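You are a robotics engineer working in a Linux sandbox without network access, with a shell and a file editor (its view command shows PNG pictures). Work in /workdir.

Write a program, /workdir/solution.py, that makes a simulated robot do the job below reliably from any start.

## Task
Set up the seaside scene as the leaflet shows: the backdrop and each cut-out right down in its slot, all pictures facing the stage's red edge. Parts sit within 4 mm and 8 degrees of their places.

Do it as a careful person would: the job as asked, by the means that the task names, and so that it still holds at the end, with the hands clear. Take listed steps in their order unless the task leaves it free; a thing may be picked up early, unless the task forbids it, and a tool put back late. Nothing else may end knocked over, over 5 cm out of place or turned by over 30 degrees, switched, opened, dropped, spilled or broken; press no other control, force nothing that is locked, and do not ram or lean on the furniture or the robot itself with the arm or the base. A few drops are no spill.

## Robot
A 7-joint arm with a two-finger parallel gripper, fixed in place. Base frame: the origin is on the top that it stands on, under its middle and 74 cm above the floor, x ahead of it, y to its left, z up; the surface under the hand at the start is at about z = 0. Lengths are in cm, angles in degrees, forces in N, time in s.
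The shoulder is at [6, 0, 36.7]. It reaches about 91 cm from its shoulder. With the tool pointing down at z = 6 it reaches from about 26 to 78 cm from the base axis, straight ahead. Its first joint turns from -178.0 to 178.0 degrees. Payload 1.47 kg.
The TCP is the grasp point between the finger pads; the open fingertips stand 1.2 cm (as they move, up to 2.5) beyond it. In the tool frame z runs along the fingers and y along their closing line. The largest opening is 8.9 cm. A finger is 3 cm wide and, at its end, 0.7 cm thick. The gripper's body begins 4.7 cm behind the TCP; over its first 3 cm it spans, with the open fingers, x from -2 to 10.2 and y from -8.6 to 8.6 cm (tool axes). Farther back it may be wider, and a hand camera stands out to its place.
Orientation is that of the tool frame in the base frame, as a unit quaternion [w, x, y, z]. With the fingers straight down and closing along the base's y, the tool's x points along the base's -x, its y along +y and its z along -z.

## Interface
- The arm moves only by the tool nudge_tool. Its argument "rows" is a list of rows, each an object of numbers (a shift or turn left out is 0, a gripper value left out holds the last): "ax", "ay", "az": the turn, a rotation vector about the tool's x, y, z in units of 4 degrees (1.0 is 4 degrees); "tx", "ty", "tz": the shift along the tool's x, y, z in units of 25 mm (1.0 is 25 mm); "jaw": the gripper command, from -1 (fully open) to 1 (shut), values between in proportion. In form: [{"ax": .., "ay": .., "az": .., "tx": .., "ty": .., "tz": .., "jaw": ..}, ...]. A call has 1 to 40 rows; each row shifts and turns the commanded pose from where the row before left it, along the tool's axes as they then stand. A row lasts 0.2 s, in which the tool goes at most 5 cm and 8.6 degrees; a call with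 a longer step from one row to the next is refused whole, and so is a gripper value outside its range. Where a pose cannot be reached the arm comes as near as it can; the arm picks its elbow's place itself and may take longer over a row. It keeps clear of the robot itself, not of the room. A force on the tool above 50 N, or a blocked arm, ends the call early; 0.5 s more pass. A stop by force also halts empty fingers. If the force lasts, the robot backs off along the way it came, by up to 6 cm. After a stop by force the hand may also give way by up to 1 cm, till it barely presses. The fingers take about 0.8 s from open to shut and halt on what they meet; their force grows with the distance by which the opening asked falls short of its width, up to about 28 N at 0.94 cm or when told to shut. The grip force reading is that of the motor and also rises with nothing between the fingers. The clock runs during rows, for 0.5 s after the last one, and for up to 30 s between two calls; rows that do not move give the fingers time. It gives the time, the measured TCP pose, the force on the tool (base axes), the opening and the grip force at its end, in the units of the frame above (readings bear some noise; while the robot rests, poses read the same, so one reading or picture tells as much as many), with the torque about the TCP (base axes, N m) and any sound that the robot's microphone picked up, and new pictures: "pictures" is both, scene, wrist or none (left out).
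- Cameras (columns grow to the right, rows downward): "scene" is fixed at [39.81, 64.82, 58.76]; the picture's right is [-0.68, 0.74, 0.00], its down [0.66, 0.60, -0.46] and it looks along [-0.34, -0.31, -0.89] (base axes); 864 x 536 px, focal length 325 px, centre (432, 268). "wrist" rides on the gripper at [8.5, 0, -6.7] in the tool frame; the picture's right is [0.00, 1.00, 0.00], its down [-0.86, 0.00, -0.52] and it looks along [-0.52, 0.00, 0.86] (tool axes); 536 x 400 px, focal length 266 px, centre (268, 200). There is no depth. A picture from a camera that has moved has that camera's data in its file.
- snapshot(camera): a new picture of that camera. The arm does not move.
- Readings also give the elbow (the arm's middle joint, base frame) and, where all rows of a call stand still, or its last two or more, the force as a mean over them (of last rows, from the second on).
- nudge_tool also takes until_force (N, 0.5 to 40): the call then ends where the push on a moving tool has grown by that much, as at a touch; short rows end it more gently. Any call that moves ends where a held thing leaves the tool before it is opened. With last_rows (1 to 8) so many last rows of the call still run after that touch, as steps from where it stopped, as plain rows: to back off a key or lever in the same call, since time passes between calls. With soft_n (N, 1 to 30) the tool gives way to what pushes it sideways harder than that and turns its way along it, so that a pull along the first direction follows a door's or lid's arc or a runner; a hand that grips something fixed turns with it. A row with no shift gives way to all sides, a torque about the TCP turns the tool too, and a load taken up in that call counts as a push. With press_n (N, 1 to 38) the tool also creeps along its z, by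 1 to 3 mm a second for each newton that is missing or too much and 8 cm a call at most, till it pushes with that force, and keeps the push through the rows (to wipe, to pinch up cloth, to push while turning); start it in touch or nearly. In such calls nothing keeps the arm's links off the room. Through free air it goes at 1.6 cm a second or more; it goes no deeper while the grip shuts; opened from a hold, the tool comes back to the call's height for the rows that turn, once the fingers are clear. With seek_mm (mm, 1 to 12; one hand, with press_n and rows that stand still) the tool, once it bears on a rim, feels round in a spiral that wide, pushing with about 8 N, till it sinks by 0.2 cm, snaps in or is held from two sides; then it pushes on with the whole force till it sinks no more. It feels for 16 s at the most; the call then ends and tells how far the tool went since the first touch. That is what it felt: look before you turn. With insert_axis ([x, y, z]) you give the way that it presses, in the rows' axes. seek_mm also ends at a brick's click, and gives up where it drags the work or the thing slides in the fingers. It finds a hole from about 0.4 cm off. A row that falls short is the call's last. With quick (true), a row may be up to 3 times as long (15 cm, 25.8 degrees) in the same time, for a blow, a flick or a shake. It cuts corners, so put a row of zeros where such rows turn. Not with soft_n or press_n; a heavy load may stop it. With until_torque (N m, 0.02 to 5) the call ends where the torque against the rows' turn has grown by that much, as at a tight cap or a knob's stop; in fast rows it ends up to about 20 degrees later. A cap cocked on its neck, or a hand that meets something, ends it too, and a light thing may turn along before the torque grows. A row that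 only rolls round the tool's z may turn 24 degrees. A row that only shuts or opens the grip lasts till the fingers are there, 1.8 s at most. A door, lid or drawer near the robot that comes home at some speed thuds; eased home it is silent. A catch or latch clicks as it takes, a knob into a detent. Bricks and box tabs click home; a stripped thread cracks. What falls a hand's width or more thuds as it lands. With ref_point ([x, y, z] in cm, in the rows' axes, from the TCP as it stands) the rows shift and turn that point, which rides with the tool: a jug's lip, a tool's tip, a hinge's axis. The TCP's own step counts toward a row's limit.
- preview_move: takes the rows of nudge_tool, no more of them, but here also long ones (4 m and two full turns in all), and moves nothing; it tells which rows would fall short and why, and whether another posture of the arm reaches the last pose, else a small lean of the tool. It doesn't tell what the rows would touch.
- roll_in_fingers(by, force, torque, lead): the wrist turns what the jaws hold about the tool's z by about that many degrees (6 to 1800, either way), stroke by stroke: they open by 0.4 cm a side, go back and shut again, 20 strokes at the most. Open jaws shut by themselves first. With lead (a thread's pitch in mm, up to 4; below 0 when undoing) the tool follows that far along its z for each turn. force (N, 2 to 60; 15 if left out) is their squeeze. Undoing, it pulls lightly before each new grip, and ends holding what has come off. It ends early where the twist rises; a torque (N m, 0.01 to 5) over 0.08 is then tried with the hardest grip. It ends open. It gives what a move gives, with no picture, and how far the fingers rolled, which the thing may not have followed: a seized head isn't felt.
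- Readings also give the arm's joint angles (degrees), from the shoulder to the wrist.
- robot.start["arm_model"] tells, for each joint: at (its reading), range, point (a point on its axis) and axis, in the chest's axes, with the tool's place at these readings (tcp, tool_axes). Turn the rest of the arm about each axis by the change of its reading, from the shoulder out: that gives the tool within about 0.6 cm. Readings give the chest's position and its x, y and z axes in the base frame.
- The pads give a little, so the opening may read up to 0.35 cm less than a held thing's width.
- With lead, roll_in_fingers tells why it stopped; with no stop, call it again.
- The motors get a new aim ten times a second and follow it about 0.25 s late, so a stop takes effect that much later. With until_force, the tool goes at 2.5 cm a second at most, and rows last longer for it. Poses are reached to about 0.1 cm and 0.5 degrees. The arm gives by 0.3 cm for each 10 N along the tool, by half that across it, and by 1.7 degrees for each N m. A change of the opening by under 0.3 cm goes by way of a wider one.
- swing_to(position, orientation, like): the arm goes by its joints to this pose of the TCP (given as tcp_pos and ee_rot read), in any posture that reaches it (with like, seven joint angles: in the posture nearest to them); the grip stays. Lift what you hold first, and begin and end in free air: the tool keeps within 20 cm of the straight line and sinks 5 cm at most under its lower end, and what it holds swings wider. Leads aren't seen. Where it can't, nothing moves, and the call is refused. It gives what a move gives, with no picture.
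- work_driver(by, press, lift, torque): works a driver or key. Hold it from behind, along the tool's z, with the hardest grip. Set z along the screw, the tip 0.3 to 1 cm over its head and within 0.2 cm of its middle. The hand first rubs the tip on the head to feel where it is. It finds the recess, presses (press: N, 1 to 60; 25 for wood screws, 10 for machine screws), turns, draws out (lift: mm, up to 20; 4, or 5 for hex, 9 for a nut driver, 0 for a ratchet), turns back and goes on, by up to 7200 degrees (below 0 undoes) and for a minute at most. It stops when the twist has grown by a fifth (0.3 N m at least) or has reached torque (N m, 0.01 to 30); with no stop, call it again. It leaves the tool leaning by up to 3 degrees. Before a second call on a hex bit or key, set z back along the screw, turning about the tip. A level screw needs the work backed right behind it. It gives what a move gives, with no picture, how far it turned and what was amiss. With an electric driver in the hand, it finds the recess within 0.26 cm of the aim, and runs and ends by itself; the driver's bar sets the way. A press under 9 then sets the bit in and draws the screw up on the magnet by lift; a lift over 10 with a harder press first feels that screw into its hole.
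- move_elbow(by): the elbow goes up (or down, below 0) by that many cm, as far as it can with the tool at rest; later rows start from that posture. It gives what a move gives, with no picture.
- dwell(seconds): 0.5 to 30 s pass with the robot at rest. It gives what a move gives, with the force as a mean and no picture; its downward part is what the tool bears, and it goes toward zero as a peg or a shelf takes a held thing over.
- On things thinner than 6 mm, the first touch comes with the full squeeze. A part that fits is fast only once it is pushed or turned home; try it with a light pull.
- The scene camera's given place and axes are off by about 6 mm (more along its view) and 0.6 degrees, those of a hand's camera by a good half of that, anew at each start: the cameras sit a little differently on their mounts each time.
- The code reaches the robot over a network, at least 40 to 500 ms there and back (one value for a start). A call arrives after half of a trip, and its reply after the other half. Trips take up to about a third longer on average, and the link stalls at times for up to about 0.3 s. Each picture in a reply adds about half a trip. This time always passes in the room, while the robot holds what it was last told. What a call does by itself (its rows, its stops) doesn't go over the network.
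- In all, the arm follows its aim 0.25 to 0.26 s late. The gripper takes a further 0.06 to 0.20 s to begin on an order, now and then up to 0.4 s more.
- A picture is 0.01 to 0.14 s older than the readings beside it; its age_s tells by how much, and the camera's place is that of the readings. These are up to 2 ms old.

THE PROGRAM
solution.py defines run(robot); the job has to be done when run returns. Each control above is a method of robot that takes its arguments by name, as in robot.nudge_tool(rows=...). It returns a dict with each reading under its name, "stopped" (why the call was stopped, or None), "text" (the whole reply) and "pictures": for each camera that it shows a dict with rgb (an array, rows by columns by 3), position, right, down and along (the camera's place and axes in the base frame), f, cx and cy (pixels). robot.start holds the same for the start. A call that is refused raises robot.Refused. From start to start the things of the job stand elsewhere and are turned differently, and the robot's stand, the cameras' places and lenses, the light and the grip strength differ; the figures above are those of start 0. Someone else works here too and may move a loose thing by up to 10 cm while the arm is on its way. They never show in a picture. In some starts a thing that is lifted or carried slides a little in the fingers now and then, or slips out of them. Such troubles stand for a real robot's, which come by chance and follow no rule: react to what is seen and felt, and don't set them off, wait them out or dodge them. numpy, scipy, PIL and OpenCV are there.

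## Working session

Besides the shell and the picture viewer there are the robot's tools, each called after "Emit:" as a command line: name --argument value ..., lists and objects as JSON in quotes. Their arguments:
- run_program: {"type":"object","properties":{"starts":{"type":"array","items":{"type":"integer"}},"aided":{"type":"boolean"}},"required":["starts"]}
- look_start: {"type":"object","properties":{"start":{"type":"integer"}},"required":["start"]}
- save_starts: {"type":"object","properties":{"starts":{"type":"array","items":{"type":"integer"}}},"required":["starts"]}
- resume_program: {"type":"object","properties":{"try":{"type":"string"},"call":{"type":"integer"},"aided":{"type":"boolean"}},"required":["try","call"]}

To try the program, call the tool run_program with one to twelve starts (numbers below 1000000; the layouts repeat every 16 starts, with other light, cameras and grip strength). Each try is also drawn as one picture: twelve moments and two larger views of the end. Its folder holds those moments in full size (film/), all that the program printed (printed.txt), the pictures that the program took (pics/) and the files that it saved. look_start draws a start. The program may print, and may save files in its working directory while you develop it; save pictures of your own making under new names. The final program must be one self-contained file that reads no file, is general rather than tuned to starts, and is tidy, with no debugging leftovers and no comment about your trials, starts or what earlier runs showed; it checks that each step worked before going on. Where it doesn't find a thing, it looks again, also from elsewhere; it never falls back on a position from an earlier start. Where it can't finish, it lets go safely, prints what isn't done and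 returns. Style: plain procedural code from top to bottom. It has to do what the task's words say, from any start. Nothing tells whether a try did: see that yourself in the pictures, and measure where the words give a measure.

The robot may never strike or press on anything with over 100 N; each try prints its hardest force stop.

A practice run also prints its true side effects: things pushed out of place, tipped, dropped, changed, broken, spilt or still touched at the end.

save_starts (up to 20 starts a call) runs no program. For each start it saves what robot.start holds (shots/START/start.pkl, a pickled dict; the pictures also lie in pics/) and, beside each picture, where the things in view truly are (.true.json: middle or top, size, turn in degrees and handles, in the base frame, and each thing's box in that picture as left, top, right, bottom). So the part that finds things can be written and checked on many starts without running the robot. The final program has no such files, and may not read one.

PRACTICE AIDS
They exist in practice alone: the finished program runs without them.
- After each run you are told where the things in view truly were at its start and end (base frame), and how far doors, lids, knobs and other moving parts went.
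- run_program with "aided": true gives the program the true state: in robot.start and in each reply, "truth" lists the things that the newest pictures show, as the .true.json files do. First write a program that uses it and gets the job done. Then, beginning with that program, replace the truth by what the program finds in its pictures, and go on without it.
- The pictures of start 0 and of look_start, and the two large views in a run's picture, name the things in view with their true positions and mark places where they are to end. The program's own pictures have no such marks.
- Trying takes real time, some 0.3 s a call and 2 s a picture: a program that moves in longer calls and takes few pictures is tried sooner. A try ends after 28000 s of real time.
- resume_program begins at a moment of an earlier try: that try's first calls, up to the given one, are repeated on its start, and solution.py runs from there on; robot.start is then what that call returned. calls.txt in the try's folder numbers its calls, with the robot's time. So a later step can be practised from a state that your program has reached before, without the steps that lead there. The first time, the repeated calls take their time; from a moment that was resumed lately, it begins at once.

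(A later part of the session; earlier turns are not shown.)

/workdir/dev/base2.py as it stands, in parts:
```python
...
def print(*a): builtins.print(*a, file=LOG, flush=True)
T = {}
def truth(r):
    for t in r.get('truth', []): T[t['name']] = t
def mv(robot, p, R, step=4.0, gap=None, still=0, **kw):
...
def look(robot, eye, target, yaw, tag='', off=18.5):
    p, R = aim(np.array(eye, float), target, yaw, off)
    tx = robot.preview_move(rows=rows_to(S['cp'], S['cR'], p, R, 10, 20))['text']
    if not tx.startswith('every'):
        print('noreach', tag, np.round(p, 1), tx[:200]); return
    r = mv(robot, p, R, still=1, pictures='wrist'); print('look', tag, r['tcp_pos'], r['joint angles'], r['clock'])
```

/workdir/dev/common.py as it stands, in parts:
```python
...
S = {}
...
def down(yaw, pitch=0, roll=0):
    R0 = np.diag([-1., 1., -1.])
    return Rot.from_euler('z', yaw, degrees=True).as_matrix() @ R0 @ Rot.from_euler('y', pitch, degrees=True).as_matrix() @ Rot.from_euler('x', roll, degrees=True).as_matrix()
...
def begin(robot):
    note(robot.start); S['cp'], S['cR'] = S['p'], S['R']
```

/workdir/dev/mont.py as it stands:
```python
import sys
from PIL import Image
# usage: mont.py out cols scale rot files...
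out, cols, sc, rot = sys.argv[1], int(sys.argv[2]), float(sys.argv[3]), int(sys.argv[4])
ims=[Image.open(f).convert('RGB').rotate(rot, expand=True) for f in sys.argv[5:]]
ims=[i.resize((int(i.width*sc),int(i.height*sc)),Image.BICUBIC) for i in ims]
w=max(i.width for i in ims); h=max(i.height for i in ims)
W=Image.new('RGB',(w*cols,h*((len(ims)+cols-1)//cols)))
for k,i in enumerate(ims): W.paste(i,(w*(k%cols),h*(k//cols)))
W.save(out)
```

```bash
cd /workdir; cut -c1-250 runs/012_start0/log.txt; ls runs/012_start0/pics | grep wrist.png | tr '\n' ' '; ls runs/012_start0/pics | head -8
```

```text
look cal0 [24.33, 42.92, 24.26] [58.2, 6.3, 7.9, 123.9, 2.1, 51.1, -115.3] 3.0
look cal1 [33.41, 42.71, 22.6] [48.6, 26.0, -1.0, 99.7, 23.5, 73.4, -91.4] 5.7
look cal2 [20.38, 50.09, 23.22] [86.5, 26.9, -8.0, 96.2, -11.0, 72.3, 27.2] 9.2
look cal3 [14.52, 39.99, 22.34] [90.5, -7.3, -4.3, 148.0, -47.9, 35.5, 25.8] 11.7
look cal4 [22.6, 43.03, 26.15] [86.4, 0.0, -16.8, 129.6, -2.8, 45.8, -19.9] 13.6
{'name': 'lighthouse cut-out', 'centre': [22.0, 53.5, 7.4], 'size': [4.7, 0.6, 11.1], 'yaw': -90.0, 'tilt': 0, 'foot_top_z': [1.9, 13.0]}
{'name': 'balloon cut-out', 'centre': [22.0, 46.5, 7.3], 'size': [5.5, 0.6, 10.9], 'yaw': -90.0, 'tilt': 0, 'foot_top_z': [1.9, 12.8]}
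  stop None [-1.32 -4.41  1.43]
  stop None [-1.1  -3.48  9.04]
  stop None [-1.05 -3.32  8.84]
  stop None [-1.01 -3.15 10.83]
  stop None [-0.98 -3.06  7.19]
  stop None [-0.99 -3.04 -4.41]
{'name': 'pine tree cut-out', 'centre': [27.5, 72.0, 6.4], 'size': [5.5, 0.6, 10.3], 'yaw': -90.0, 'tilt': 0, 'foot_top_z': [1.3, 11.6]}
{'name': 'sailing boat cut-out', 'centre': [22.0, 32.6, 6.1], 'size': [5.8, 0.6, 8.5], 'yaw': -90.0, 'tilt': 0, 'foot_top_z': [1.9, 10.4]}
look front [16.36, 53.5, 17.76] [112.2, 35.2, -17.4, 106.9, -52.0, 60.9, -47.2] 108.2
look front [16.53, 46.5, 17.69] [116.0, 25.3, -19.6, 122.9, -56.1, 58.5, -40.5] 109.7
look front [16.36, 39.53, 17.76] [117.4, 15.5, -18.7, 136.6, -59.9, 59.2, -34.8] 111.2
look front [16.42, 32.45, 17.66] [117.8, 5.4, -17.0, 149.9, -63.0, 60.6, -28.9] 112.7
look stage [24.29, 42.89, 24.2] [110.8, 9.0, -46.0, 123.8, 11.0, 51.8, -121.6] 116.9
  stop stopped in row 5: the force on the tool changed by as much as was asked; the commanded pose now lies on the row's line, as far along as the tool got [-0.08  0.01  0.99]
  stop stopped in row 5: the force on the tool changed by as much as was asked; the commanded pose now lies on the row's line, as far along as the tool got [0.06 0.01 1.29]
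  stop stopped in row 6: the force on the tool changed by as much as was asked; the commanded pose now lies on the row's line, as far along as the tool got [-0.03  0.03  0.38]
{'name': 'beach hut cut-out', 'centre': [17.0, 53.5, 5.6], 'size': [5.3, 0.6, 7.4], 'yaw': -90.0, 'tilt': 0, 'foot_top_z': [1.9, 9.3]}
  stop stopped in row 3: the force on the tool changed by as much as was asked; the commanded pose now lies on the row's line, as far along as the tool got [0.03 0.15 1.8 ]
{'name': 'camper van cut-out', 'centre': [16.9, 46.6, 4.7], 'size': [5.7, 0.6, 5.6], 'yaw': -90.0, 'tilt': 3, 'foot_top_z': [1.9, 7.5]}
{'name': 'sandcastle cut-out', 'centre': [17.0, 39.5, 4.8], 'size': [5.5, 0.6, 5.9], 'yaw': -90.0, 'tilt': 0, 'foot_top_z': [1.9, 7.8]}
  stop None [ 0.02 -2.44  0.62]
  stop None [-0.1  -0.45  2.57]
  stop None [-0.06 -0.55  2.23]
  stop None [-0.07 -0.52  2.66]
  stop stopped in row 2: the held thing left the tool; the commanded pose is now the measured one [ -0.13  -0.64 -13.84]
{'name': 'parasol cut-out', 'centre': [18.5, 72.0, 4.7], 'size': [5.7, 0.6, 6.9], 'yaw': -90.0, 'tilt': 0, 'foot_top_z': [1.3, 8.2]}
look front [11.45, 53.49, 15.69] [116.9, 39.2, -16.7, 103.6, -47.8, 63.7, -45.3] 221.4
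look front [11.45, 46.47, 15.69] [121.0, 29.6, -18.2, 119.8, -51.0, 61.0, -38.4] 222.9
look front [11.43, 39.56, 15.85] [122.9, 20.3, -17.0, 133.5, -54.1, 61.0, -31.7] 224.4
look front [11.48, 32.5, 15.69] [124.2, 11.3, -14.8, 146.6, -56.3, 61.5, -25.3] 225.9
look stage [24.27, 42.98, 24.07] [106.3, 8.7, -41.2, 123.7, 10.1, 51.6, -121.0] 230.1
look backdrop [27.25, 65.73, 20.69] [98.0, 81.2, -46.7, 27.2, -5.2, 89.7, -92.4] 236.2
look backdrop [29.75, 62.46, 24.84] [109.6, 52.0, -46.6, 76.3, -0.8, 59.0, -101.1] 237.9
look racks [25.97, 68.0, 16.02] [79.8, 67.0, -19.9, 41.7, 23.5, 75.2, -115.2] 240.4
look racks [22.18, 67.97, 26.37] [83.5, 58.7, -20.4, 39.8, 19.0, 84.1, -109.5] 242.3
look racks [22.86, 15.46, 19.78] [56.6, -52.4, -25.1, 179.7, -24.8, 44.6, -35.3] 248.2
000_wrist.png 001_wrist.png 003_wrist.png 005_wrist.png 007_wrist.png 010_wrist.png 012_wrist.png 013_wrist.png 030_wrist.png 047_wrist.png 064_wrist.png 084_wrist.png 086_wrist.png 088_wrist.png 091_wrist.png 094_wrist.png 095_wrist.png 116_wrist.png 134_wrist.png 150_wrist.png 167_wrist.png 170_wrist.png 172_wrist.png 174_wrist.png 177_wrist.png 180_wrist.png 183_wrist.png 185_wrist.png 187_wrist.png 190_wrist.png 000_scene.json
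000_scene.png
000_wrist.json
000_wrist.png
001_scene.json
001_scene.png
001_wrist.json
001_wrist.png
```

```bash
cd /workdir; P=runs/012_start0/pics; python3 dev/mont.py /tmp/m1.png 3 1.1 180 $P/084_wrist.png $P/086_wrist.png $P/091_wrist.png $P/170_wrist.png $P/172_wrist.png $P/174_wrist.png $P/183_wrist.png $P/185_wrist.png $P/187_wrist.png; ls runs/012_start13/pics | grep wrist.png | tr '\n' ' '; cat $P/084_wrist.json
```

```text
000_wrist.png 001_wrist.png 003_wrist.png 005_wrist.png 008_wrist.png 010_wrist.png 013_wrist.png 014_wrist.png 037_wrist.png 060_wrist.png 077_wrist.png 096_wrist.png 099_wrist.png 101_wrist.png 103_wrist.png 107_wrist.png 108_wrist.png 124_wrist.png 149_wrist.png 165_wrist.png 183_wrist.png 185_wrist.png 187_wrist.png 189_wrist.png 192_wrist.png 196_wrist.png 198_wrist.png 200_wrist.png 202_wrist.png 206_wrist.png {"position": [6.01, 53.51, 14.82], "right": [0.002, 1.0, 0.0038], "down": [0.0867, -0.004, 0.9963], "along": [0.9963, -0.0017, -0.0867], "f": 265.5, "cx": 268.0, "cy": 200.0, "age_s": 0.101}
```

View /tmp/m1.png

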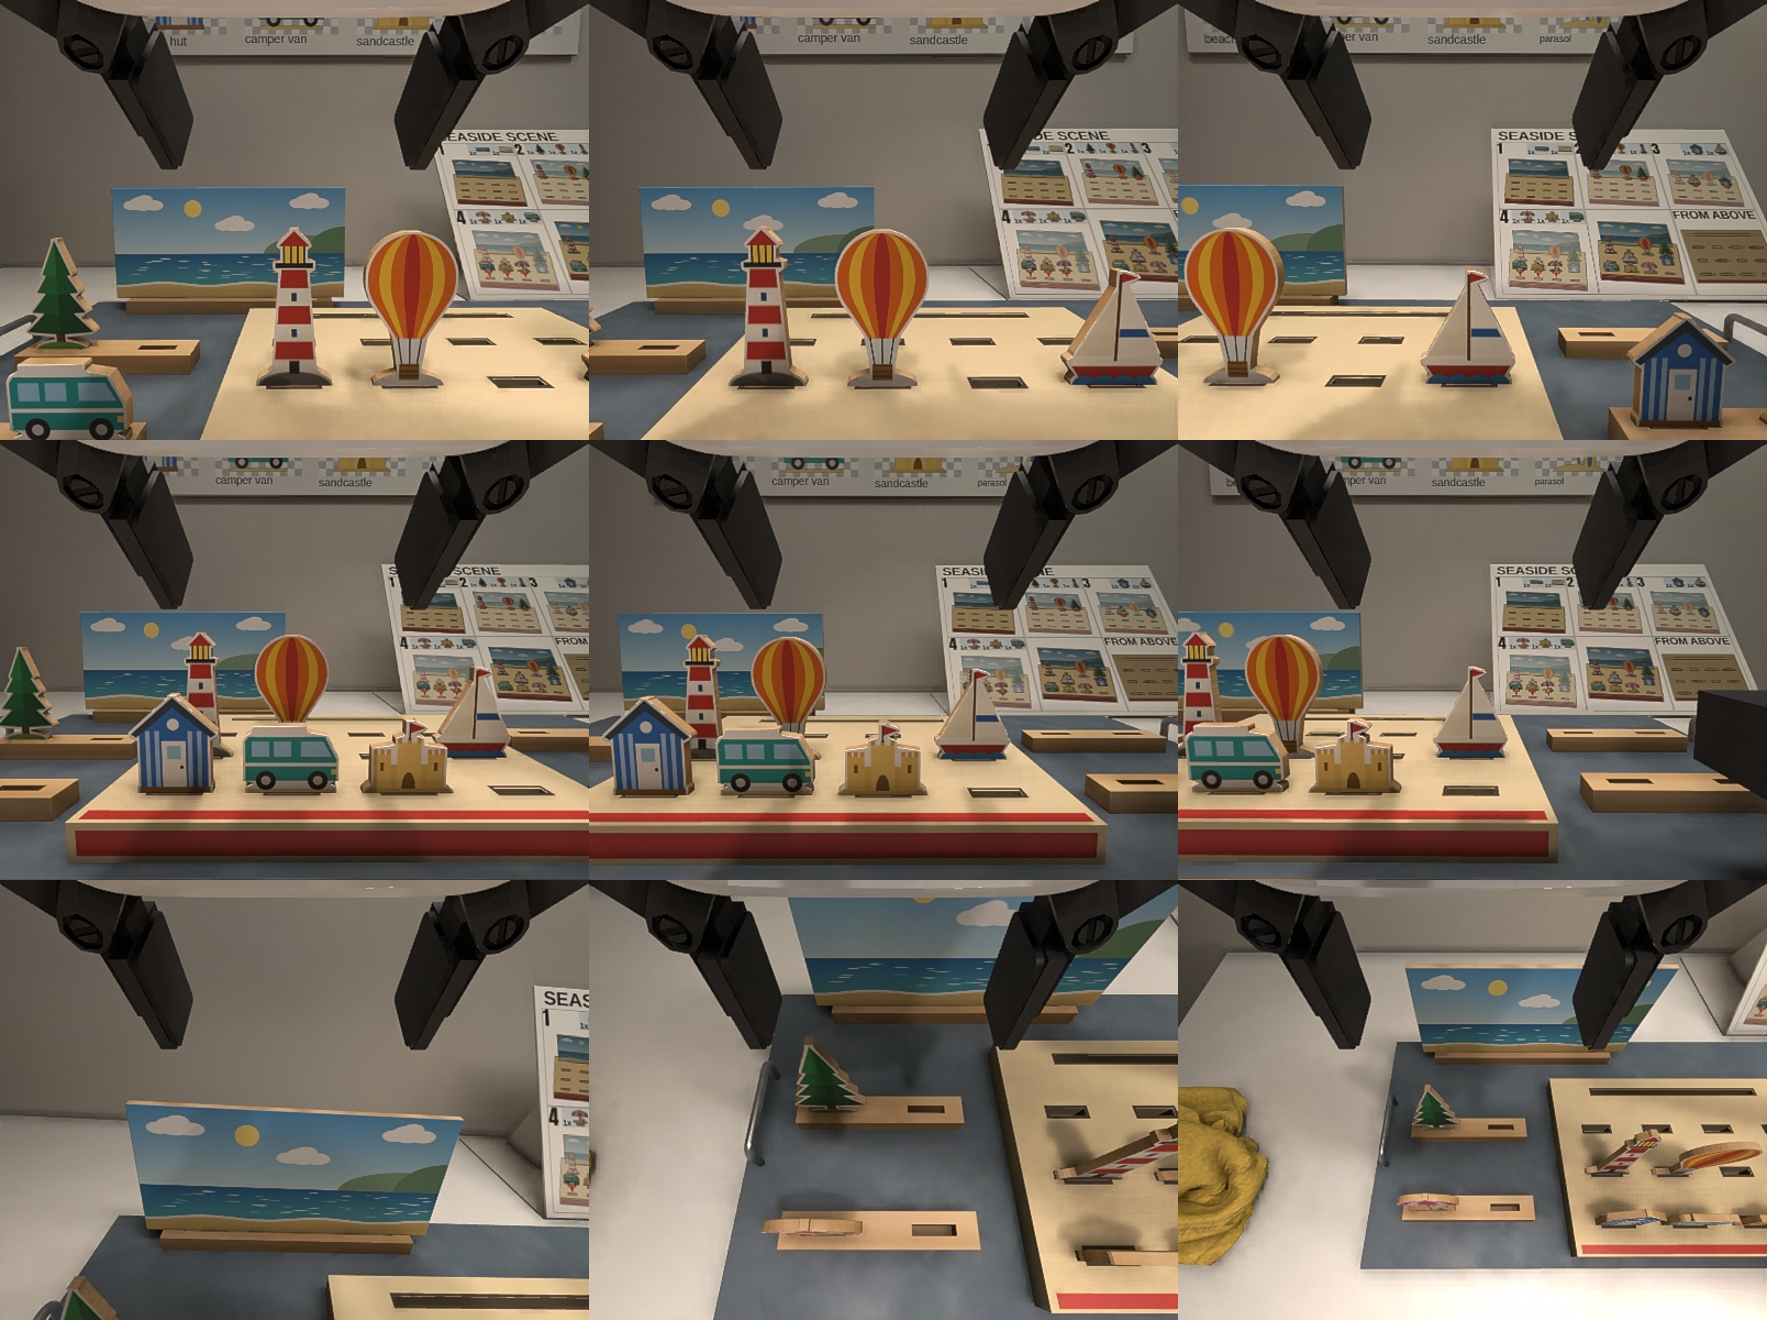

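```bash
cd /workdir; cat > dev/v1.py <<'E'
import json, cv2, numpy as np
from PIL import Image
from scipy.optimize import least_squares
from scipy.spatial.transform import Rotation
def pose(xyz=(0, 0, 0), turn=(0, 0, 0)):
    m = np.eye(4); m[:3, :3] = Rotation.from_rotvec(np.radians(turn)).as_matrix(); m[:3, 3] = xyz
    return m
def apply(m, p): return np.asarray(p) @ m[:3, :3].T + m[:3, 3]
def load(path):
    c = json.load(open(path.replace('.png', '.json')))
    cam = np.eye(4); cam[:3] = np.array([c['right'], c['down'], c['along'], c['position']]).T
    return dict(rgb=np.array(Image.open(path).convert('RGB')).astype(np.float32), cam=cam, f=c['f'], c=np.array([c['cx'], c['cy']]) - 0.5)
def sample(view, mount, pts, inter=cv2.INTER_LINEAR):
    q = apply(np.linalg.inv(view['cam'] @ mount), pts)
    uv = (view['c'] + view['f'] * q[..., :2] / np.maximum(q[..., 2:], 1e-3)).astype(np.float32)
    return cv2.remap(view['rgb'], uv, None, inter)
SLOTS = [(x, y, 1.7) for x in (-7, -2, 3) for y in (-10.5, -3.5, 3.5, 10.5)] + [(8, 0, 10.3)]
def stage_edges():
    e = []
    for x, y, h in SLOTS:
        for s in (-1, 1):
            e += [(x + 0.55 * s, y + t, -s, 0) for t in np.linspace(0.6 - h, h - 0.6, int(h) + 2)]
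            e += [(x + t, y + h * s, 0, -s) for t in (-0.15, 0.15)]
    e += [(10, t, 1, 0) for t in range(-14, 15, 2)]
    e += [(t, 15 * s, 0, s) for t in range(-8, 10, 2) for s in (-1, 1)]
    e = np.array(e, float); z = np.zeros((len(e), 1))
    return np.hstack([e[:, :2], z]), np.hstack([e[:, 2:], z])
def fit_stage(views, stage, mount, calibrate):
    P, N = stage_edges()
    for reach in (0.7, 0.5, 0.3, 0.3):
        steps = np.arange(-reach - 0.1, reach + 0.11, 0.025)
        rays, idx, eyes = [], [], []
        for v in views:
            col = sample(v, mount, apply(stage, P[:, None] + steps[:, None] * N[:, None]), cv2.INTER_CUBIC)
            lum = col[..., :2].mean(-1)
            drop = lum[:, :-8] - lum[:, 8:]
            k = drop.argmax(1); rows = np.arange(len(P))
            w = np.maximum(drop - 0.7 * drop.max(1, keepdims=True), 0) * (abs(np.arange(drop.shape[1]) - k[:, None]) < 8)
            at = (w * steps[4:-4]).sum(1) / (w.sum(1) + 1e-9)
            ok = (drop[rows, k] > 0.2 * lum[rows, k]) & (lum.min(1) > 8) & (k > 0) & (k < drop.shape[1] - 1)
            hit = apply(stage, P + at[:, None] * N)[ok]
            rays.append(apply(np.linalg.inv(v['cam'] @ mount), hit)); idx.append(rows[ok])
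        def update(x): return pose([*x[:2], 0]) @ stage @ pose([0, 0, x[4] * calibrate], [0, 0, x[2]]), mount @ pose(x[5:8] * calibrate, x[8:11] * calibrate)
        def miss(x):
            s, m = update(x); out = []
            for v, r, i in zip(views, rays, idx):
                c = np.linalg.inv(s) @ v['cam'] @ m
                d = r @ c[:3, :3].T
                out.append(((c[:3, 3] - d * c[2, 3] / d[:, 2:] - P[i]) * N[i]).sum(1) - x[3])
            return np.concatenate(out + [0.01 * x])
        sol = least_squares(miss, np.zeros(11), loss='cauchy', f_scale=reach / 8)
        stage, mount = update(sol.x)
        r = sol.fun[:-11]
    return stage, mount, r, sol.x[3], np.concatenate(idx)
if __name__ == '__main__':
    np.set_printoptions(precision=3, suppress=True, linewidth=150)
    for d, ids in (('012_start0', '003 005 007 010 012'), ('012_start13', '003 005 008 010 013')):
        views = [load(f'runs/{d}/pics/{i}_wrist.png') for i in ids.split()]
        for sub in ([0, 1, 2, 3, 4], [0, 2, 3], [1, 3, 4], [0, 1, 3, 4]):
            s, m, r, b, idx = fit_stage([views[i] for i in sub], pose((24.2, 42.8, 3.3), (0, 0, 1)), np.eye(4), 1)
            print(d, sub, s[:3, 3], np.degrees(np.arctan2(s[1, 0], s[0, 0])).round(2), m[:3, 3], np.degrees(Rotation.from_matrix(m[:3, :3]).as_rotvec()), len(r), np.median(abs(r)).round(4), (abs(r) < 0.06).mean().round(2), round(b, 3))
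E
python3 dev/v1.py
```

```text
012_start0 [0, 1, 2, 3, 4] [23.997 43.023  3.31 ] 0.12 [-0.12   0.023 -1.099] [ 0.069  0.187 -0.152] 855 0.0175 0.95 -0.004
012_start0 [0, 2, 3] [23.994 43.015  3.163] -0.14 [-0.142 -0.11  -0.994] [-0.041  0.086  0.068] 514 0.013 0.99 -0.004
012_start0 [1, 3, 4] [24.012 42.916  3.262] -0.14 [-0.115  0.011 -1.023] [-0.06   0.102  0.132] 514 0.0134 0.99 -0.003
012_start0 [0, 1, 3, 4] [23.965 43.027  3.329] 0.31 [-0.09  -0.046 -1.119] [-0.018  0.142 -0.353] 693 0.0161 0.95 -0.003
012_start13 [0, 1, 2, 3, 4] [24.048 43.085  3.33 ] 0.09 [-0.135 -0.189  0.557] [ 0.096 -0.071 -0.273] 862 0.0189 0.93 0.022
012_start13 [0, 2, 3] [24.03  43.101  3.407] -0.09 [-0.096 -0.151  0.485] [ 0.115 -0.149 -0.115] 517 0.016 0.96 0.018
012_start13 [1, 3, 4] [24.126 43.053  3.34 ] -0.13 [-0.045 -0.125  0.568] [ 0.133 -0.176 -0.103] 512 0.0149 0.98 0.021
012_start13 [0, 1, 3, 4] [24.061 43.068  3.328] 0.25 [-0.158 -0.112  0.59 ] [ 0.205 -0.002 -0.429] 693 0.0149 0.95 0.018
```

```bash
cd /workdir; cat > /tmp/t1.py <<'E'
import sys; sys.path.insert(0,'dev')
from v1 import *
np.set_printoptions(precision=3, suppress=True, linewidth=150)
def meas(v, stage, mount, reach=0.3):
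    P, N = stage_edges()
    steps = np.arange(-reach - 0.1, reach + 0.11, 0.025)
    col = sample(v, mount, apply(stage, P[:, None] + steps[:, None] * N[:, None]), cv2.INTER_CUBIC)
    lum = col[..., :2].mean(-1); drop = lum[:, :-8] - lum[:, 8:]
    k = drop.argmax(1); rows = np.arange(len(P))
    w = np.maximum(drop - 0.7 * drop.max(1, keepdims=True), 0) * (abs(np.arange(drop.shape[1]) - k[:, None]) < 8)
    at = (w * steps[4:-4]).sum(1) / (w.sum(1) + 1e-9)
    ok = (drop[rows, k] > 0.2 * lum[rows, k]) & (lum.min(1) > 8) & (k > 0) & (k < drop.shape[1] - 1)
    return apply(np.linalg.inv(v['cam'] @ mount), apply(stage, P + at[:, None] * N)[ok]), P[ok], N[ok]
for d, ids in (('012_start0', '003 005 007 010 012'), ('012_start13', '003 005 008 010 013')):
    views = [load(f'runs/{d}/pics/{i}_wrist.png') for i in ids.split()]
    s, m, r, b, idx = fit_stage(views, pose((24.2, 42.8, 3.3), (0, 0, 1)), np.eye(4), 1)
    st = pose((24,43,3.3))
    for v in views:
        r, P, N = meas(v, s, m)
        def miss(x, k1=0):
            c = np.linalg.inv(st) @ v['cam'] @ pose(x[:3], x[3:6])
            q = r / r[:, 2:]; q = q.copy(); q[:, :2] *= 1 + k1 * x[7] * (q[:, :2]**2).sum(1, keepdims=True)
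            dd = q @ c[:3, :3].T
            return np.append(((c[:3, 3] - dd * c[2, 3] / dd[:, 2:] - P) * N).sum(1) - x[6], 1e-4*x[7])
        for k1 in (0,1):
            sol = least_squares(miss, np.zeros(8), loss='cauchy', f_scale=0.04, args=(k1,))
            print(d, k1, sol.x, np.median(abs(sol.fun)).round(4))
E
python3 /tmp/t1.py
```

```text
012_start0 0 [-0.03  -0.023 -1.075 -0.003 -0.095 -0.123 -0.004  0.   ] 0.01
012_start0 1 [-0.029 -0.042 -1.061 -0.036 -0.096 -0.123 -0.004  0.002] 0.0096
012_start0 0 [-0.025 -0.029 -1.067 -0.027  0.026 -0.022  0.001  0.   ] 0.0102
012_start0 1 [-0.012 -0.037 -1.053 -0.04   0.002 -0.022  0.001  0.002] 0.0097
012_start0 0 [-0.104  0.033 -1.099  0.046  0.159 -0.079 -0.002  0.   ] 0.0094
012_start0 1 [-0.098  0.039 -1.115  0.055  0.147 -0.079 -0.002 -0.002] 0.0096
012_start0 0 [-0.085 -0.022 -1.118  0.013  0.112 -0.011 -0.005  0.   ] 0.0146
012_start0 1 [-0.098 -0.057 -1.088 -0.049  0.132 -0.004 -0.005  0.004] 0.0146
012_start0 0 [-0.039 -0.006 -1.101 -0.014  0.002 -0.077 -0.006  0.   ] 0.0142
012_start0 1 [-0.044 -0.015 -1.093 -0.029  0.01  -0.074 -0.006  0.001] 0.015
012_start13 0 [-0.178 -0.121  0.604  0.315 -0.161 -0.198  0.016  0.   ] 0.0129
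012_start13 1 [-0.177 -0.094  0.584  0.365 -0.163 -0.198  0.015 -0.003] 0.013
012_start13 0 [-0.2   -0.171  0.602  0.145 -0.073 -0.161  0.029  0.   ] 0.0108
012_start13 1 [-0.169 -0.192  0.639  0.107 -0.135 -0.162  0.029  0.005] 0.0106
012_start13 0 [-0.082 -0.102  0.593  0.137 -0.152 -0.108  0.02   0.   ] 0.0134
012_start13 1 [-0.081 -0.1    0.588  0.14  -0.156 -0.107  0.02  -0.001] 0.0135
012_start13 0 [-0.219 -0.085  0.581  0.171 -0.069 -0.239  0.018  0.   ] 0.0132
012_start13 1 [-0.222 -0.091  0.587  0.159 -0.065 -0.239  0.018  0.001] 0.0132
012_start13 0 [-0.16  -0.076  0.649  0.134 -0.167 -0.234  0.018  0.   ] 0.0125
012_start13 1 [-0.155 -0.069  0.642  0.147 -0.176 -0.238  0.018 -0.001] 0.0125
```

```bash
cd /workdir; cat > dev/exp_data.py <<'E'
def run(robot):
    begin(robot); truth(robot.start)
    mv(robot, S['p'] + [0, 0, 36 - S['p'][2]], down(0))
    mv(robot, [22, 38, 36], down(0), pictures='wrist')
    st = np.array(T['slotted stage']['centre']) + [0, 0, 1.1]
    lf = st + [29.5, -35, 10]
    look(robot, lf + [-27, 14, 18], lf, -20, 'leaflet', off=10)
    mv(robot, st + [0, 0, 30], down(0), gap=1.6)
    for i, (e, yaw) in enumerate([((-8, -4, 25), 25), ((6, 6, 25), -40), ((2, 10, 23), -150), ((-13, 6, 23), -90)]):
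        look(robot, st + e, st, yaw, f'cal{i}')
    look(robot, st + (-16, 26, 24), st + (0, 25, 2), -90, 'left')
    look(robot, st + (-8, 28, 26), st + (8, 22, 2), -90, 'left2')
    look(robot, st + (-16, -2, 26), st + (0, -25, 2), -90, 'right')
    look(robot, st + (-10, -12, 24), st + (0, -25, 2), -90, 'right2')
    look(robot, st + (5.5, -13, 20), st + (5.5, -21.5, -6), -90, 'aboveboat')
E
cat dev/common.py dev/base2.py dev/exp_data.py > solution.py
```

```text
(no output)
```

Emit:
run_program --starts '[1,2,3,4,5,6,7,8,9,10,11,12]' --aided true

```text
start 1: the program ran to its end; ended at 38 s after 23 calls; force stops 0; side effects: none; picture: runs/013_start1/film.png
truly, at the start (base frame, cm): seaside backdrop middle [39.0, 61.0, 8.5], turned -90.0 degrees; lighthouse cut-out middle [29.5, 14.0, 6.8], turned -90.0 degrees; balloon cut-out middle [27.5, 64.5, 6.7], turned -90.0 degrees; pine tree cut-out middle [27.5, 72.0, 6.4], turned -90.0 degrees; sailing boat cut-out middle [29.5, 21.6, 5.5], turned -90.0 degrees; beach hut cut-out middle [19.5, 21.5, 5.0], turned -90.0 degrees; camper van cut-out middle [18.5, 64.5, 4.1], turned -90.0 degrees; sandcastle cut-out middle [19.5, 14.0, 4.2], turned -90.0 degrees; parasol cut-out middle [18.5, 72.0, 4.7], turned -90.0 degrees; slotted stage middle [24.0, 43.0, 2.2], turned -90.0 degrees; cut-out board middle [27.5, 43.0, 2.1], turned -90.0 degrees; seaside scene leaflet middle [53.5, 8.5, 13.3], turned -90.0 degrees
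truly, at the end (base frame, cm): seaside backdrop middle [39.0, 61.0, 8.5], turned -90.0 degrees; lighthouse cut-out middle [29.5, 14.0, 6.8], turned -90.0 degrees; sailing boat cut-out middle [29.5, 21.6, 5.5], turned -90.0 degrees; beach hut cut-out middle [19.5, 21.5, 5.0], turned -90.0 degrees; sandcastle cut-out middle [19.5, 14.0, 4.2], turned -90.0 degrees; slotted stage middle [24.0, 43.0, 2.2], turned -90.0 degrees; cut-out board middle [27.5, 43.0, 2.1], turned -90.0 degrees; seaside scene leaflet middle [53.5, 8.5, 13.3], turned -90.0 degrees; red t-shirt middle [24.4, -13.9, 3.4]

start 2: the program ran to its end; ended at 34 s after 23 calls; force stops 0; side effects: none; picture: runs/013_start2/film.png
truly, at the start (base frame, cm): seaside backdrop middle [39.0, 61.0, 8.5], turned -90.0 degrees; lighthouse cut-out middle [29.5, 14.0, 6.8], turned -90.0 degrees; balloon cut-out middle [27.5, 64.5, 6.7], turned -90.0 degrees; pine tree cut-out middle [27.5, 72.0, 6.4], turned -90.0 degrees; sailing boat cut-out middle [29.5, 21.6, 5.5], turned -90.0 degrees; beach hut cut-out middle [19.5, 21.5, 5.0], turned -90.0 degrees; camper van cut-out middle [18.5, 64.5, 4.1], turned -90.0 degrees; sandcastle cut-out middle [19.5, 14.0, 4.2], turned -90.0 degrees; parasol cut-out middle [18.5, 72.0, 4.7], turned -90.0 degrees; slotted stage middle [24.0, 43.0, 2.2], turned -90.0 degrees
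truly, at the end (base frame, cm): seaside backdrop middle [39.0, 61.0, 8.5], turned -90.0 degrees; lighthouse cut-out middle [29.5, 14.0, 6.8], turned -90.0 degrees; balloon cut-out middle [27.5, 64.5, 6.7], turned -90.0 degrees; pine tree cut-out middle [27.5, 72.0, 6.4], turned -90.0 degrees; sailing boat cut-out middle [29.5, 21.6, 5.5], turned -90.0 degrees; beach hut cut-out middle [19.5, 21.5, 5.0], turned -90.0 degrees; camper van cut-out middle [18.5, 64.5, 4.1], turned -90.0 degrees; sandcastle cut-out middle [19.5, 14.0, 4.2], turned -90.0 degrees; parasol cut-out middle [18.5, 72.0, 4.7], turned -90.0 degrees; slotted stage middle [24.0, 43.0, 2.2], turned -90.0 degrees; cut-out board middle [27.5, 43.0, 2.1], turned -90.0 degrees; seaside scene leaflet middle [54.7, 7.2, 13.3], turned -91.0 degrees; red t-shirt middle [24.4, -13.9, 3.4]

start 3: the program ran to its end; ended at 29 s after 22 calls; force stops 0; side effects: none; picture: runs/013_start3/film.png
truly, at the start (base frame, cm): seaside backdrop middle [39.0, 46.0, 8.5], turned -90.0 degrees; lighthouse cut-out middle [29.5, -1.0, 6.8], turned -90.0 degrees; balloon cut-out middle [27.5, 49.5, 6.7], turned -90.0 degrees; pine tree cut-out middle [27.5, 57.0, 6.4], turned -90.0 degrees; sailing boat cut-out middle [29.5, 6.6, 5.5], turned -90.0 degrees; beach hut cut-out middle [19.5, 6.5, 5.0], turned -90.0 degrees; camper van cut-out middle [18.5, 49.5, 4.1], turned -90.0 degrees; sandcastle cut-out middle [19.5, -1.0, 4.2], turned -90.0 degrees; parasol cut-out middle [18.5, 57.0, 4.7], turned -90.0 degrees; slotted stage middle [24.0, 28.0, 2.2], turned -90.0 degrees; cut-out board middle [27.5, 28.0, 2.1], turned -90.0 degrees
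truly, at the end (base frame, cm): seaside backdrop middle [39.0, 46.0, 8.5], turned -90.0 degrees; lighthouse cut-out middle [29.5, -1.0, 6.8], turned -90.0 degrees; balloon cut-out middle [27.5, 49.5, 6.7], turned -90.0 degrees; pine tree cut-out middle [27.5, 57.0, 6.4], turned -90.0 degrees; sailing boat cut-out middle [29.5, 6.6, 5.5], turned -90.0 degrees; beach hut cut-out middle [19.5, 6.5, 5.0], turned -90.0 degrees; camper van cut-out middle [18.5, 49.5, 4.1], turned -90.0 degrees; sandcastle cut-out middle [19.5, -1.0, 4.2], turned -90.0 degrees; parasol cut-out middle [18.5, 57.0, 4.7], turned -90.0 degrees; slotted stage middle [24.0, 28.0, 2.2], turned -90.0 degrees; cut-out board middle [27.5, 28.0, 2.1], turned -90.0 degrees; seaside scene leaflet middle [54.6, -6.7, 13.3], turned -91.0 degrees; red t-shirt middle [24.4, -29.0, 3.4]

start 4: the program ran to its end; ended at 31 s after 23 calls; force stops 0; side effects: none; picture: runs/013_start4/film.png
truly, at the start (base frame, cm): seaside backdrop middle [39.0, 61.0, 8.5], turned -90.0 degrees; lighthouse cut-out middle [29.5, 14.0, 6.8], turned -90.0 degrees; balloon cut-out middle [27.5, 64.5, 6.7], turned -90.0 degrees; pine tree cut-out middle [27.5, 72.0, 6.4], turned -90.0 degrees; sailing boat cut-out middle [29.5, 21.6, 5.5], turned -90.0 degrees; beach hut cut-out middle [19.5, 21.5, 5.0], turned -90.0 degrees; camper van cut-out middle [18.5, 64.5, 4.1], turned -90.0 degrees; sandcastle cut-out middle [19.5, 14.0, 4.2], turned -90.0 degrees; parasol cut-out middle [18.5, 72.0, 4.7], turned -90.0 degrees; seaside scene leaflet middle [54.5, 3.3, 13.3], turned -91.0 degrees; slotted stage middle [24.0, 43.0, 2.2], turned -90.0 degrees; cut-out board middle [27.5, 43.0, 2.1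], turned -90.0 degrees
truly, at the end (base frame, cm): seaside backdrop middle [39.0, 61.0, 8.5], turned -90.0 degrees; lighthouse cut-out middle [29.5, 14.0, 6.8], turned -90.0 degrees; balloon cut-out middle [27.5, 64.5, 6.7], turned -90.0 degrees; pine tree cut-out middle [27.5, 72.0, 6.4], turned -90.0 degrees; sailing boat cut-out middle [29.5, 21.6, 5.5], turned -90.0 degrees; beach hut cut-out middle [19.5, 21.5, 5.0], turned -90.0 degrees; camper van cut-out middle [18.5, 64.5, 4.1], turned -90.0 degrees; sandcastle cut-out middle [19.5, 14.0, 4.2], turned -90.0 degrees; parasol cut-out middle [18.5, 72.0, 4.7], turned -90.0 degrees; slotted stage middle [24.0, 43.0, 2.2], turned -90.0 degrees; cut-out board middle [27.5, 43.0, 2.1], turned -90.0 degrees; seaside scene leaflet middle [54.5, 3.3, 13.3], turned -91.0 degrees; red t-shirt middle [24.4, -13.9, 3.4]

start 5: the program ran to its end; ended at 29 s after 23 calls; force stops 0; side effects: none; picture: runs/013_start5/film.png
truly, at the start (base frame, cm): seaside backdrop middle [44.0, 56.0, 8.5], turned -90.0 degrees; lighthouse cut-out middle [34.5, 9.0, 6.8], turned -90.0 degrees; balloon cut-out middle [32.5, 59.5, 6.7], turned -90.0 degrees; pine tree cut-out middle [32.5, 67.0, 6.4], turned -90.0 degrees; sailing boat cut-out middle [34.5, 16.6, 5.5], turned -90.0 degrees; beach hut cut-out middle [24.5, 16.5, 5.0], turned -90.0 degrees; camper van cut-out middle [23.5, 59.5, 4.1], turned -90.0 degrees; sandcastle cut-out middle [24.5, 9.0, 4.2], turned -90.0 degrees; parasol cut-out middle [23.5, 67.0, 4.7], turned -90.0 degrees; slotted stage middle [29.0, 38.0, 2.2], turned -90.0 degrees; cut-out board middle [32.5, 38.0, 2.1], turned -90.0 degrees; seaside scene leaflet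 middle [58.5, 2.3, 13.3], turned -90.0 degrees
truly, at the end (base frame, cm): seaside backdrop middle [44.0, 56.0, 8.5], turned -90.0 degrees; lighthouse cut-out middle [34.5, 9.0, 6.8], turned -90.0 degrees; balloon cut-out middle [32.5, 59.5, 6.7], turned -90.0 degrees; pine tree cut-out middle [32.5, 67.0, 6.4], turned -90.0 degrees; sailing boat cut-out middle [34.5, 16.6, 5.5], turned -90.0 degrees; beach hut cut-out middle [24.5, 16.5, 5.0], turned -90.0 degrees; camper van cut-out middle [23.5, 59.5, 4.1], turned -90.0 degrees; sandcastle cut-out middle [24.5, 9.0, 4.2], turned -90.0 degrees; parasol cut-out middle [23.5, 67.0, 4.7], turned -90.0 degrees; slotted stage middle [29.0, 38.0, 2.2], turned -90.0 degrees; cut-out board middle [32.5, 38.0, 2.1], turned -90.0 degrees; seaside scene leaflet middle [58.5, 2.3, 13.3], turned -90.0 degrees; red t-shirt middle [29.4, -19.0, 3.4]

start 6: the program ran to its end; ended at 36 s after 23 calls; force stops 0; side effects: none; picture: runs/013_start6/film.png
truly, at the start (base frame, cm): seaside backdrop middle [39.0, 61.0, 8.5], turned -90.0 degrees; lighthouse cut-out middle [29.5, 14.0, 6.8], turned -90.0 degrees; balloon cut-out middle [27.5, 64.5, 6.7], turned -90.0 degrees; pine tree cut-out middle [27.5, 72.0, 6.4], turned -90.0 degrees; sailing boat cut-out middle [29.5, 21.6, 5.5], turned -90.0 degrees; beach hut cut-out middle [19.5, 21.5, 5.0], turned -90.0 degrees; camper van cut-out middle [18.5, 64.5, 4.1], turned -90.0 degrees; sandcastle cut-out middle [19.5, 14.0, 4.2], turned -90.0 degrees; parasol cut-out middle [18.5, 72.0, 4.7], turned -90.0 degrees; cut-out board middle [27.5, 43.0, 2.1], turned -90.0 degrees; slotted stage middle [24.0, 43.0, 2.2], turned -90.0 degrees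; seaside scene leaflet middle [54.4, 8.2, 13.3], turned -89.0 degrees
truly, at the end (base frame, cm): seaside backdrop middle [39.0, 61.0, 8.5], turned -90.0 degrees; lighthouse cut-out middle [29.5, 14.0, 6.8], turned -90.0 degrees; balloon cut-out middle [27.5, 64.5, 6.7], turned -90.0 degrees; pine tree cut-out middle [27.5, 72.0, 6.4], turned -90.0 degrees; sailing boat cut-out middle [29.5, 21.6, 5.5], turned -90.0 degrees; beach hut cut-out middle [19.5, 21.5, 5.0], turned -90.0 degrees; camper van cut-out middle [18.5, 64.5, 4.1], turned -90.0 degrees; sandcastle cut-out middle [19.5, 14.0, 4.2], turned -90.0 degrees; parasol cut-out middle [18.5, 72.0, 4.7], turned -90.0 degrees; slotted stage middle [24.0, 43.0, 2.2], turned -90.0 degrees; cut-out board middle [27.5, 43.0, 2.1], turned -90.0 degrees; seaside scene leaflet middle [54.4, 8.2, 13.3], turned -89.0 degrees; red t-shirt middle [24.4, -13.9, 3.4]

start 7: the program ran to its end; ended at 35 s after 23 calls; force stops 0; side effects: none; picture: runs/013_start7/film.png
truly, at the start (base frame, cm): seaside backdrop middle [44.0, 56.0, 8.5], turned -90.0 degrees; lighthouse cut-out middle [34.5, 9.0, 6.8], turned -90.0 degrees; balloon cut-out middle [32.5, 59.5, 6.7], turned -90.0 degrees; pine tree cut-out middle [32.5, 67.0, 6.4], turned -90.0 degrees; sailing boat cut-out middle [34.5, 16.6, 5.5], turned -90.0 degrees; beach hut cut-out middle [24.5, 16.5, 5.0], turned -90.0 degrees; camper van cut-out middle [23.5, 59.5, 4.1], turned -90.0 degrees; sandcastle cut-out middle [24.5, 9.0, 4.2], turned -90.0 degrees; parasol cut-out middle [23.5, 67.0, 4.7], turned -90.0 degrees; slotted stage middle [29.0, 38.0, 2.2], turned -90.0 degrees; cut-out board middle [32.5, 38.0, 2.1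], turned -90.0 degrees
truly, at the end (base frame, cm): seaside backdrop middle [44.0, 56.0, 8.5], turned -90.0 degrees; lighthouse cut-out middle [34.5, 9.0, 6.8], turned -90.0 degrees; balloon cut-out middle [32.5, 59.5, 6.7], turned -90.0 degrees; pine tree cut-out middle [32.5, 67.0, 6.4], turned -90.0 degrees; sailing boat cut-out middle [34.5, 16.6, 5.5], turned -90.0 degrees; beach hut cut-out middle [24.5, 16.5, 5.0], turned -90.0 degrees; camper van cut-out middle [23.5, 59.5, 4.1], turned -90.0 degrees; sandcastle cut-out middle [24.5, 9.0, 4.2], turned -90.0 degrees; parasol cut-out middle [23.5, 67.0, 4.7], turned -90.0 degrees; slotted stage middle [29.0, 38.0, 2.2], turned -90.0 degrees; cut-out board middle [32.5, 38.0, 2.1], turned -90.0 degrees; seaside scene leaflet middle [59.9, 2.2, 13.3], turned -90.0 degrees; red t-shirt middle [29.4, -18.9, 3.4]

start 8: the program ran to its end; ended at 28 s after 23 calls; force stops 0; side effects: none; picture: runs/013_start8/film.png
truly, at the start (base frame, cm): seaside backdrop middle [39.0, 61.0, 8.5], turned -90.0 degrees; lighthouse cut-out middle [29.5, 14.0, 6.8], turned -90.0 degrees; balloon cut-out middle [27.5, 64.5, 6.7], turned -90.0 degrees; pine tree cut-out middle [27.5, 72.0, 6.4], turned -90.0 degrees; sailing boat cut-out middle [29.5, 21.6, 5.5], turned -90.0 degrees; beach hut cut-out middle [19.5, 21.5, 5.0], turned -90.0 degrees; camper van cut-out middle [18.5, 64.5, 4.1], turned -90.0 degrees; sandcastle cut-out middle [19.5, 14.0, 4.2], turned -90.0 degrees; parasol cut-out middle [18.5, 72.0, 4.7], turned -90.0 degrees; slotted stage middle [24.0, 43.0, 2.2], turned -90.0 degrees; cut-out board middle [27.5, 43.0, 2.1], turned -90.0 degrees
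truly, at the end (base frame, cm): seaside backdrop middle [39.0, 61.0, 8.5], turned -90.0 degrees; lighthouse cut-out middle [29.5, 14.0, 6.8], turned -90.0 degrees; balloon cut-out middle [27.5, 64.5, 6.7], turned -90.0 degrees; pine tree cut-out middle [27.5, 72.0, 6.4], turned -90.0 degrees; sailing boat cut-out middle [29.5, 21.6, 5.5], turned -90.0 degrees; beach hut cut-out middle [19.5, 21.5, 5.0], turned -90.0 degrees; camper van cut-out middle [18.5, 64.5, 4.1], turned -90.0 degrees; sandcastle cut-out middle [19.5, 14.0, 4.2], turned -90.0 degrees; parasol cut-out middle [18.5, 72.0, 4.7], turned -90.0 degrees; slotted stage middle [24.0, 43.0, 2.2], turned -90.0 degrees; cut-out board middle [27.5, 43.0, 2.1], turned -90.0 degrees; seaside scene leaflet middle [54.0, 8.5, 13.3], turned -90.0 degrees; red t-shirt middle [24.4, -13.9, 3.4]

start 9: the program ran to its end; ended at 37 s after 23 calls; force stops 0; side effects: none; picture: runs/013_start9/film.png
truly, at the start (base frame, cm): seaside backdrop middle [39.0, 61.0, 8.5], turned -90.0 degrees; lighthouse cut-out middle [29.5, 14.0, 6.8], turned -90.0 degrees; balloon cut-out middle [27.5, 64.5, 6.7], turned -90.0 degrees; pine tree cut-out middle [27.5, 72.0, 6.4], turned -90.0 degrees; sailing boat cut-out middle [29.5, 21.6, 5.5], turned -90.0 degrees; beach hut cut-out middle [19.5, 21.5, 5.0], turned -90.0 degrees; camper van cut-out middle [18.5, 64.5, 4.1], turned -90.0 degrees; sandcastle cut-out middle [19.5, 14.0, 4.2], turned -90.0 degrees; parasol cut-out middle [18.5, 72.0, 4.7], turned -90.0 degrees; slotted stage middle [24.0, 43.0, 2.2], turned -90.0 degrees; cut-out board middle [27.5, 43.0, 2.1], turned -90.0 degrees
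truly, at the end (base frame, cm): seaside backdrop middle [39.0, 61.0, 8.5], turned -90.0 degrees; lighthouse cut-out middle [29.5, 14.0, 6.8], turned -90.0 degrees; sailing boat cut-out middle [29.5, 21.6, 5.5], turned -90.0 degrees; beach hut cut-out middle [19.5, 21.5, 5.0], turned -90.0 degrees; sandcastle cut-out middle [19.5, 14.0, 4.2], turned -90.0 degrees; slotted stage middle [24.0, 43.0, 2.2], turned -90.0 degrees; cut-out board middle [27.5, 43.0, 2.1], turned -90.0 degrees; seaside scene leaflet middle [54.0, 8.5, 13.3], turned -90.0 degrees; red t-shirt middle [24.4, -14.0, 3.4]

start 10: the program ran to its end; ended at 35 s after 23 calls; force stops 0; side effects: none; picture: runs/013_start10/film.png
truly, at the start (base frame, cm): seaside backdrop middle [39.0, 61.0, 8.5], turned -90.0 degrees; lighthouse cut-out middle [29.5, 14.0, 6.8], turned -90.0 degrees; balloon cut-out middle [27.5, 64.5, 6.7], turned -90.0 degrees; pine tree cut-out middle [27.5, 72.0, 6.4], turned -90.0 degrees; sailing boat cut-out middle [29.5, 21.6, 5.5], turned -90.0 degrees; beach hut cut-out middle [19.5, 21.5, 5.0], turned -90.0 degrees; camper van cut-out middle [18.5, 64.5, 4.1], turned -90.0 degrees; sandcastle cut-out middle [19.5, 14.0, 4.2], turned -90.0 degrees; parasol cut-out middle [18.5, 72.0, 4.7], turned -90.0 degrees; slotted stage middle [24.0, 43.0, 2.2], turned -90.0 degrees; cut-out board middle [27.5, 43.0, 2.1], turned -90.0 degrees
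truly, at the end (base frame, cm): seaside backdrop middle [39.0, 61.0, 8.5], turned -90.0 degrees; lighthouse cut-out middle [29.5, 14.0, 6.8], turned -90.0 degrees; sailing boat cut-out middle [29.5, 21.6, 5.5], turned -90.0 degrees; beach hut cut-out middle [19.5, 21.5, 5.0], turned -90.0 degrees; sandcastle cut-out middle [19.5, 14.0, 4.2], turned -90.0 degrees; slotted stage middle [24.0, 43.0, 2.2], turned -90.0 degrees; cut-out board middle [27.5, 43.0, 2.1], turned -90.0 degrees; seaside scene leaflet middle [54.0, 8.5, 13.3], turned -90.0 degrees; red t-shirt middle [24.4, -14.0, 3.4]

start 11: the program ran to its end; ended at 31 s after 23 calls; force stops 0; side effects: none; picture: runs/013_start11/film.png
truly, at the start (base frame, cm): seaside backdrop middle [39.0, 61.0, 8.5], turned -90.0 degrees; lighthouse cut-out middle [29.5, 14.0, 6.8], turned -90.0 degrees; balloon cut-out middle [27.5, 64.5, 6.7], turned -90.0 degrees; pine tree cut-out middle [27.5, 72.0, 6.4], turned -90.0 degrees; sailing boat cut-out middle [29.5, 21.6, 5.5], turned -90.0 degrees; beach hut cut-out middle [19.5, 21.5, 5.0], turned -90.0 degrees; camper van cut-out middle [18.5, 64.5, 4.1], turned -90.0 degrees; sandcastle cut-out middle [19.5, 14.0, 4.2], turned -90.0 degrees; parasol cut-out middle [18.5, 72.0, 4.7], turned -90.0 degrees; seaside scene leaflet middle [54.0, 8.5, 13.3], turned -90.0 degrees; cut-out board middle [27.5, 43.0, 2.1], turned -90.0 degrees; slotted stage middle [24.0, 43.0, 2.2], turned -90.0 degrees
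truly, at the end (base frame, cm): seaside backdrop middle [39.0, 61.0, 8.5], turned -90.0 degrees; lighthouse cut-out middle [29.5, 14.0, 6.8], turned -90.0 degrees; balloon cut-out middle [27.5, 64.5, 6.7], turned -90.0 degrees; pine tree cut-out middle [27.5, 72.0, 6.4], turned -90.0 degrees; sailing boat cut-out middle [29.5, 21.6, 5.5], turned -90.0 degrees; beach hut cut-out middle [19.5, 21.5, 5.0], turned -90.0 degrees; camper van cut-out middle [18.5, 64.5, 4.1], turned -90.0 degrees; sandcastle cut-out middle [19.5, 14.0, 4.2], turned -90.0 degrees; parasol cut-out middle [18.5, 72.0, 4.7], turned -90.0 degrees; slotted stage middle [24.0, 43.0, 2.2], turned -90.0 degrees; cut-out board middle [27.5, 43.0, 2.1], turned -90.0 degrees; seaside scene leaflet middle [54.0, 8.5, 13.3], turned -90.0 degrees; red t-shirt middle [24.4, -13.9, 3.4]

start 12: the program ran to its end; ended at 29 s after 23 calls; force stops 0; side effects: none; picture: runs/013_start12/film.png
truly, at the start (base frame, cm): seaside backdrop middle [39.0, 61.0, 8.5], turned -90.0 degrees; lighthouse cut-out middle [29.5, 14.0, 6.8], turned -90.0 degrees; balloon cut-out middle [27.5, 64.5, 6.7], turned -90.0 degrees; pine tree cut-out middle [27.5, 72.0, 6.4], turned -90.0 degrees; sailing boat cut-out middle [29.5, 21.6, 5.5], turned -90.0 degrees; beach hut cut-out middle [19.5, 21.5, 5.0], turned -90.0 degrees; camper van cut-out middle [18.5, 64.5, 4.1], turned -90.0 degrees; sandcastle cut-out middle [19.5, 14.0, 4.2], turned -90.0 degrees; parasol cut-out middle [18.5, 72.0, 4.7], turned -90.0 degrees
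truly, at the end (base frame, cm): seaside backdrop middle [39.0, 61.0, 8.5], turned -90.0 degrees; lighthouse cut-out middle [29.5, 14.0, 6.8], turned -90.0 degrees; balloon cut-out middle [27.5, 64.5, 6.7], turned -90.0 degrees; pine tree cut-out middle [27.5, 72.0, 6.4], turned -90.0 degrees; sailing boat cut-out middle [29.5, 21.6, 5.5], turned -90.0 degrees; beach hut cut-out middle [19.5, 21.5, 5.0], turned -90.0 degrees; camper van cut-out middle [18.5, 64.5, 4.1], turned -90.0 degrees; sandcastle cut-out middle [19.5, 14.0, 4.2], turned -90.0 degrees; parasol cut-out middle [18.5, 72.0, 4.7], turned -90.0 degrees; slotted stage middle [24.0, 43.0, 2.2], turned -90.0 degrees; cut-out board middle [27.5, 43.0, 2.1], turned -90.0 degrees; seaside scene leaflet middle [54.0, 8.5, 13.3], turned -90.0 degrees; red t-shirt middle [24.4, -13.9, 3.4]
```

```bash
cd /workdir; grep -H noreach runs/013_*/log.txt | cut -c1-200; python3 - <<'E'
from PIL import Image
import glob
W=Image.new('RGB',(4*440,3*330))
for k in range(12):
    f=sorted(glob.glob(f'runs/013_start{k+1}/pics/*_wrist.png'))[2]
    W.paste(Image.open(f).rotate(180).resize((440,330),Image.LANCZOS),(440*(k%4),330*(k//4)))
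W.save('/tmp/m1.png')
E
```

```text
runs/013_start3/log.txt:noreach right2 [17.1  6.6 23. ] would fall short: row 2 (row 2: the arm would meet the robot's body; short by 3.3 cm and 3.0 degrees; no clear posture reaches the last pose fro
```

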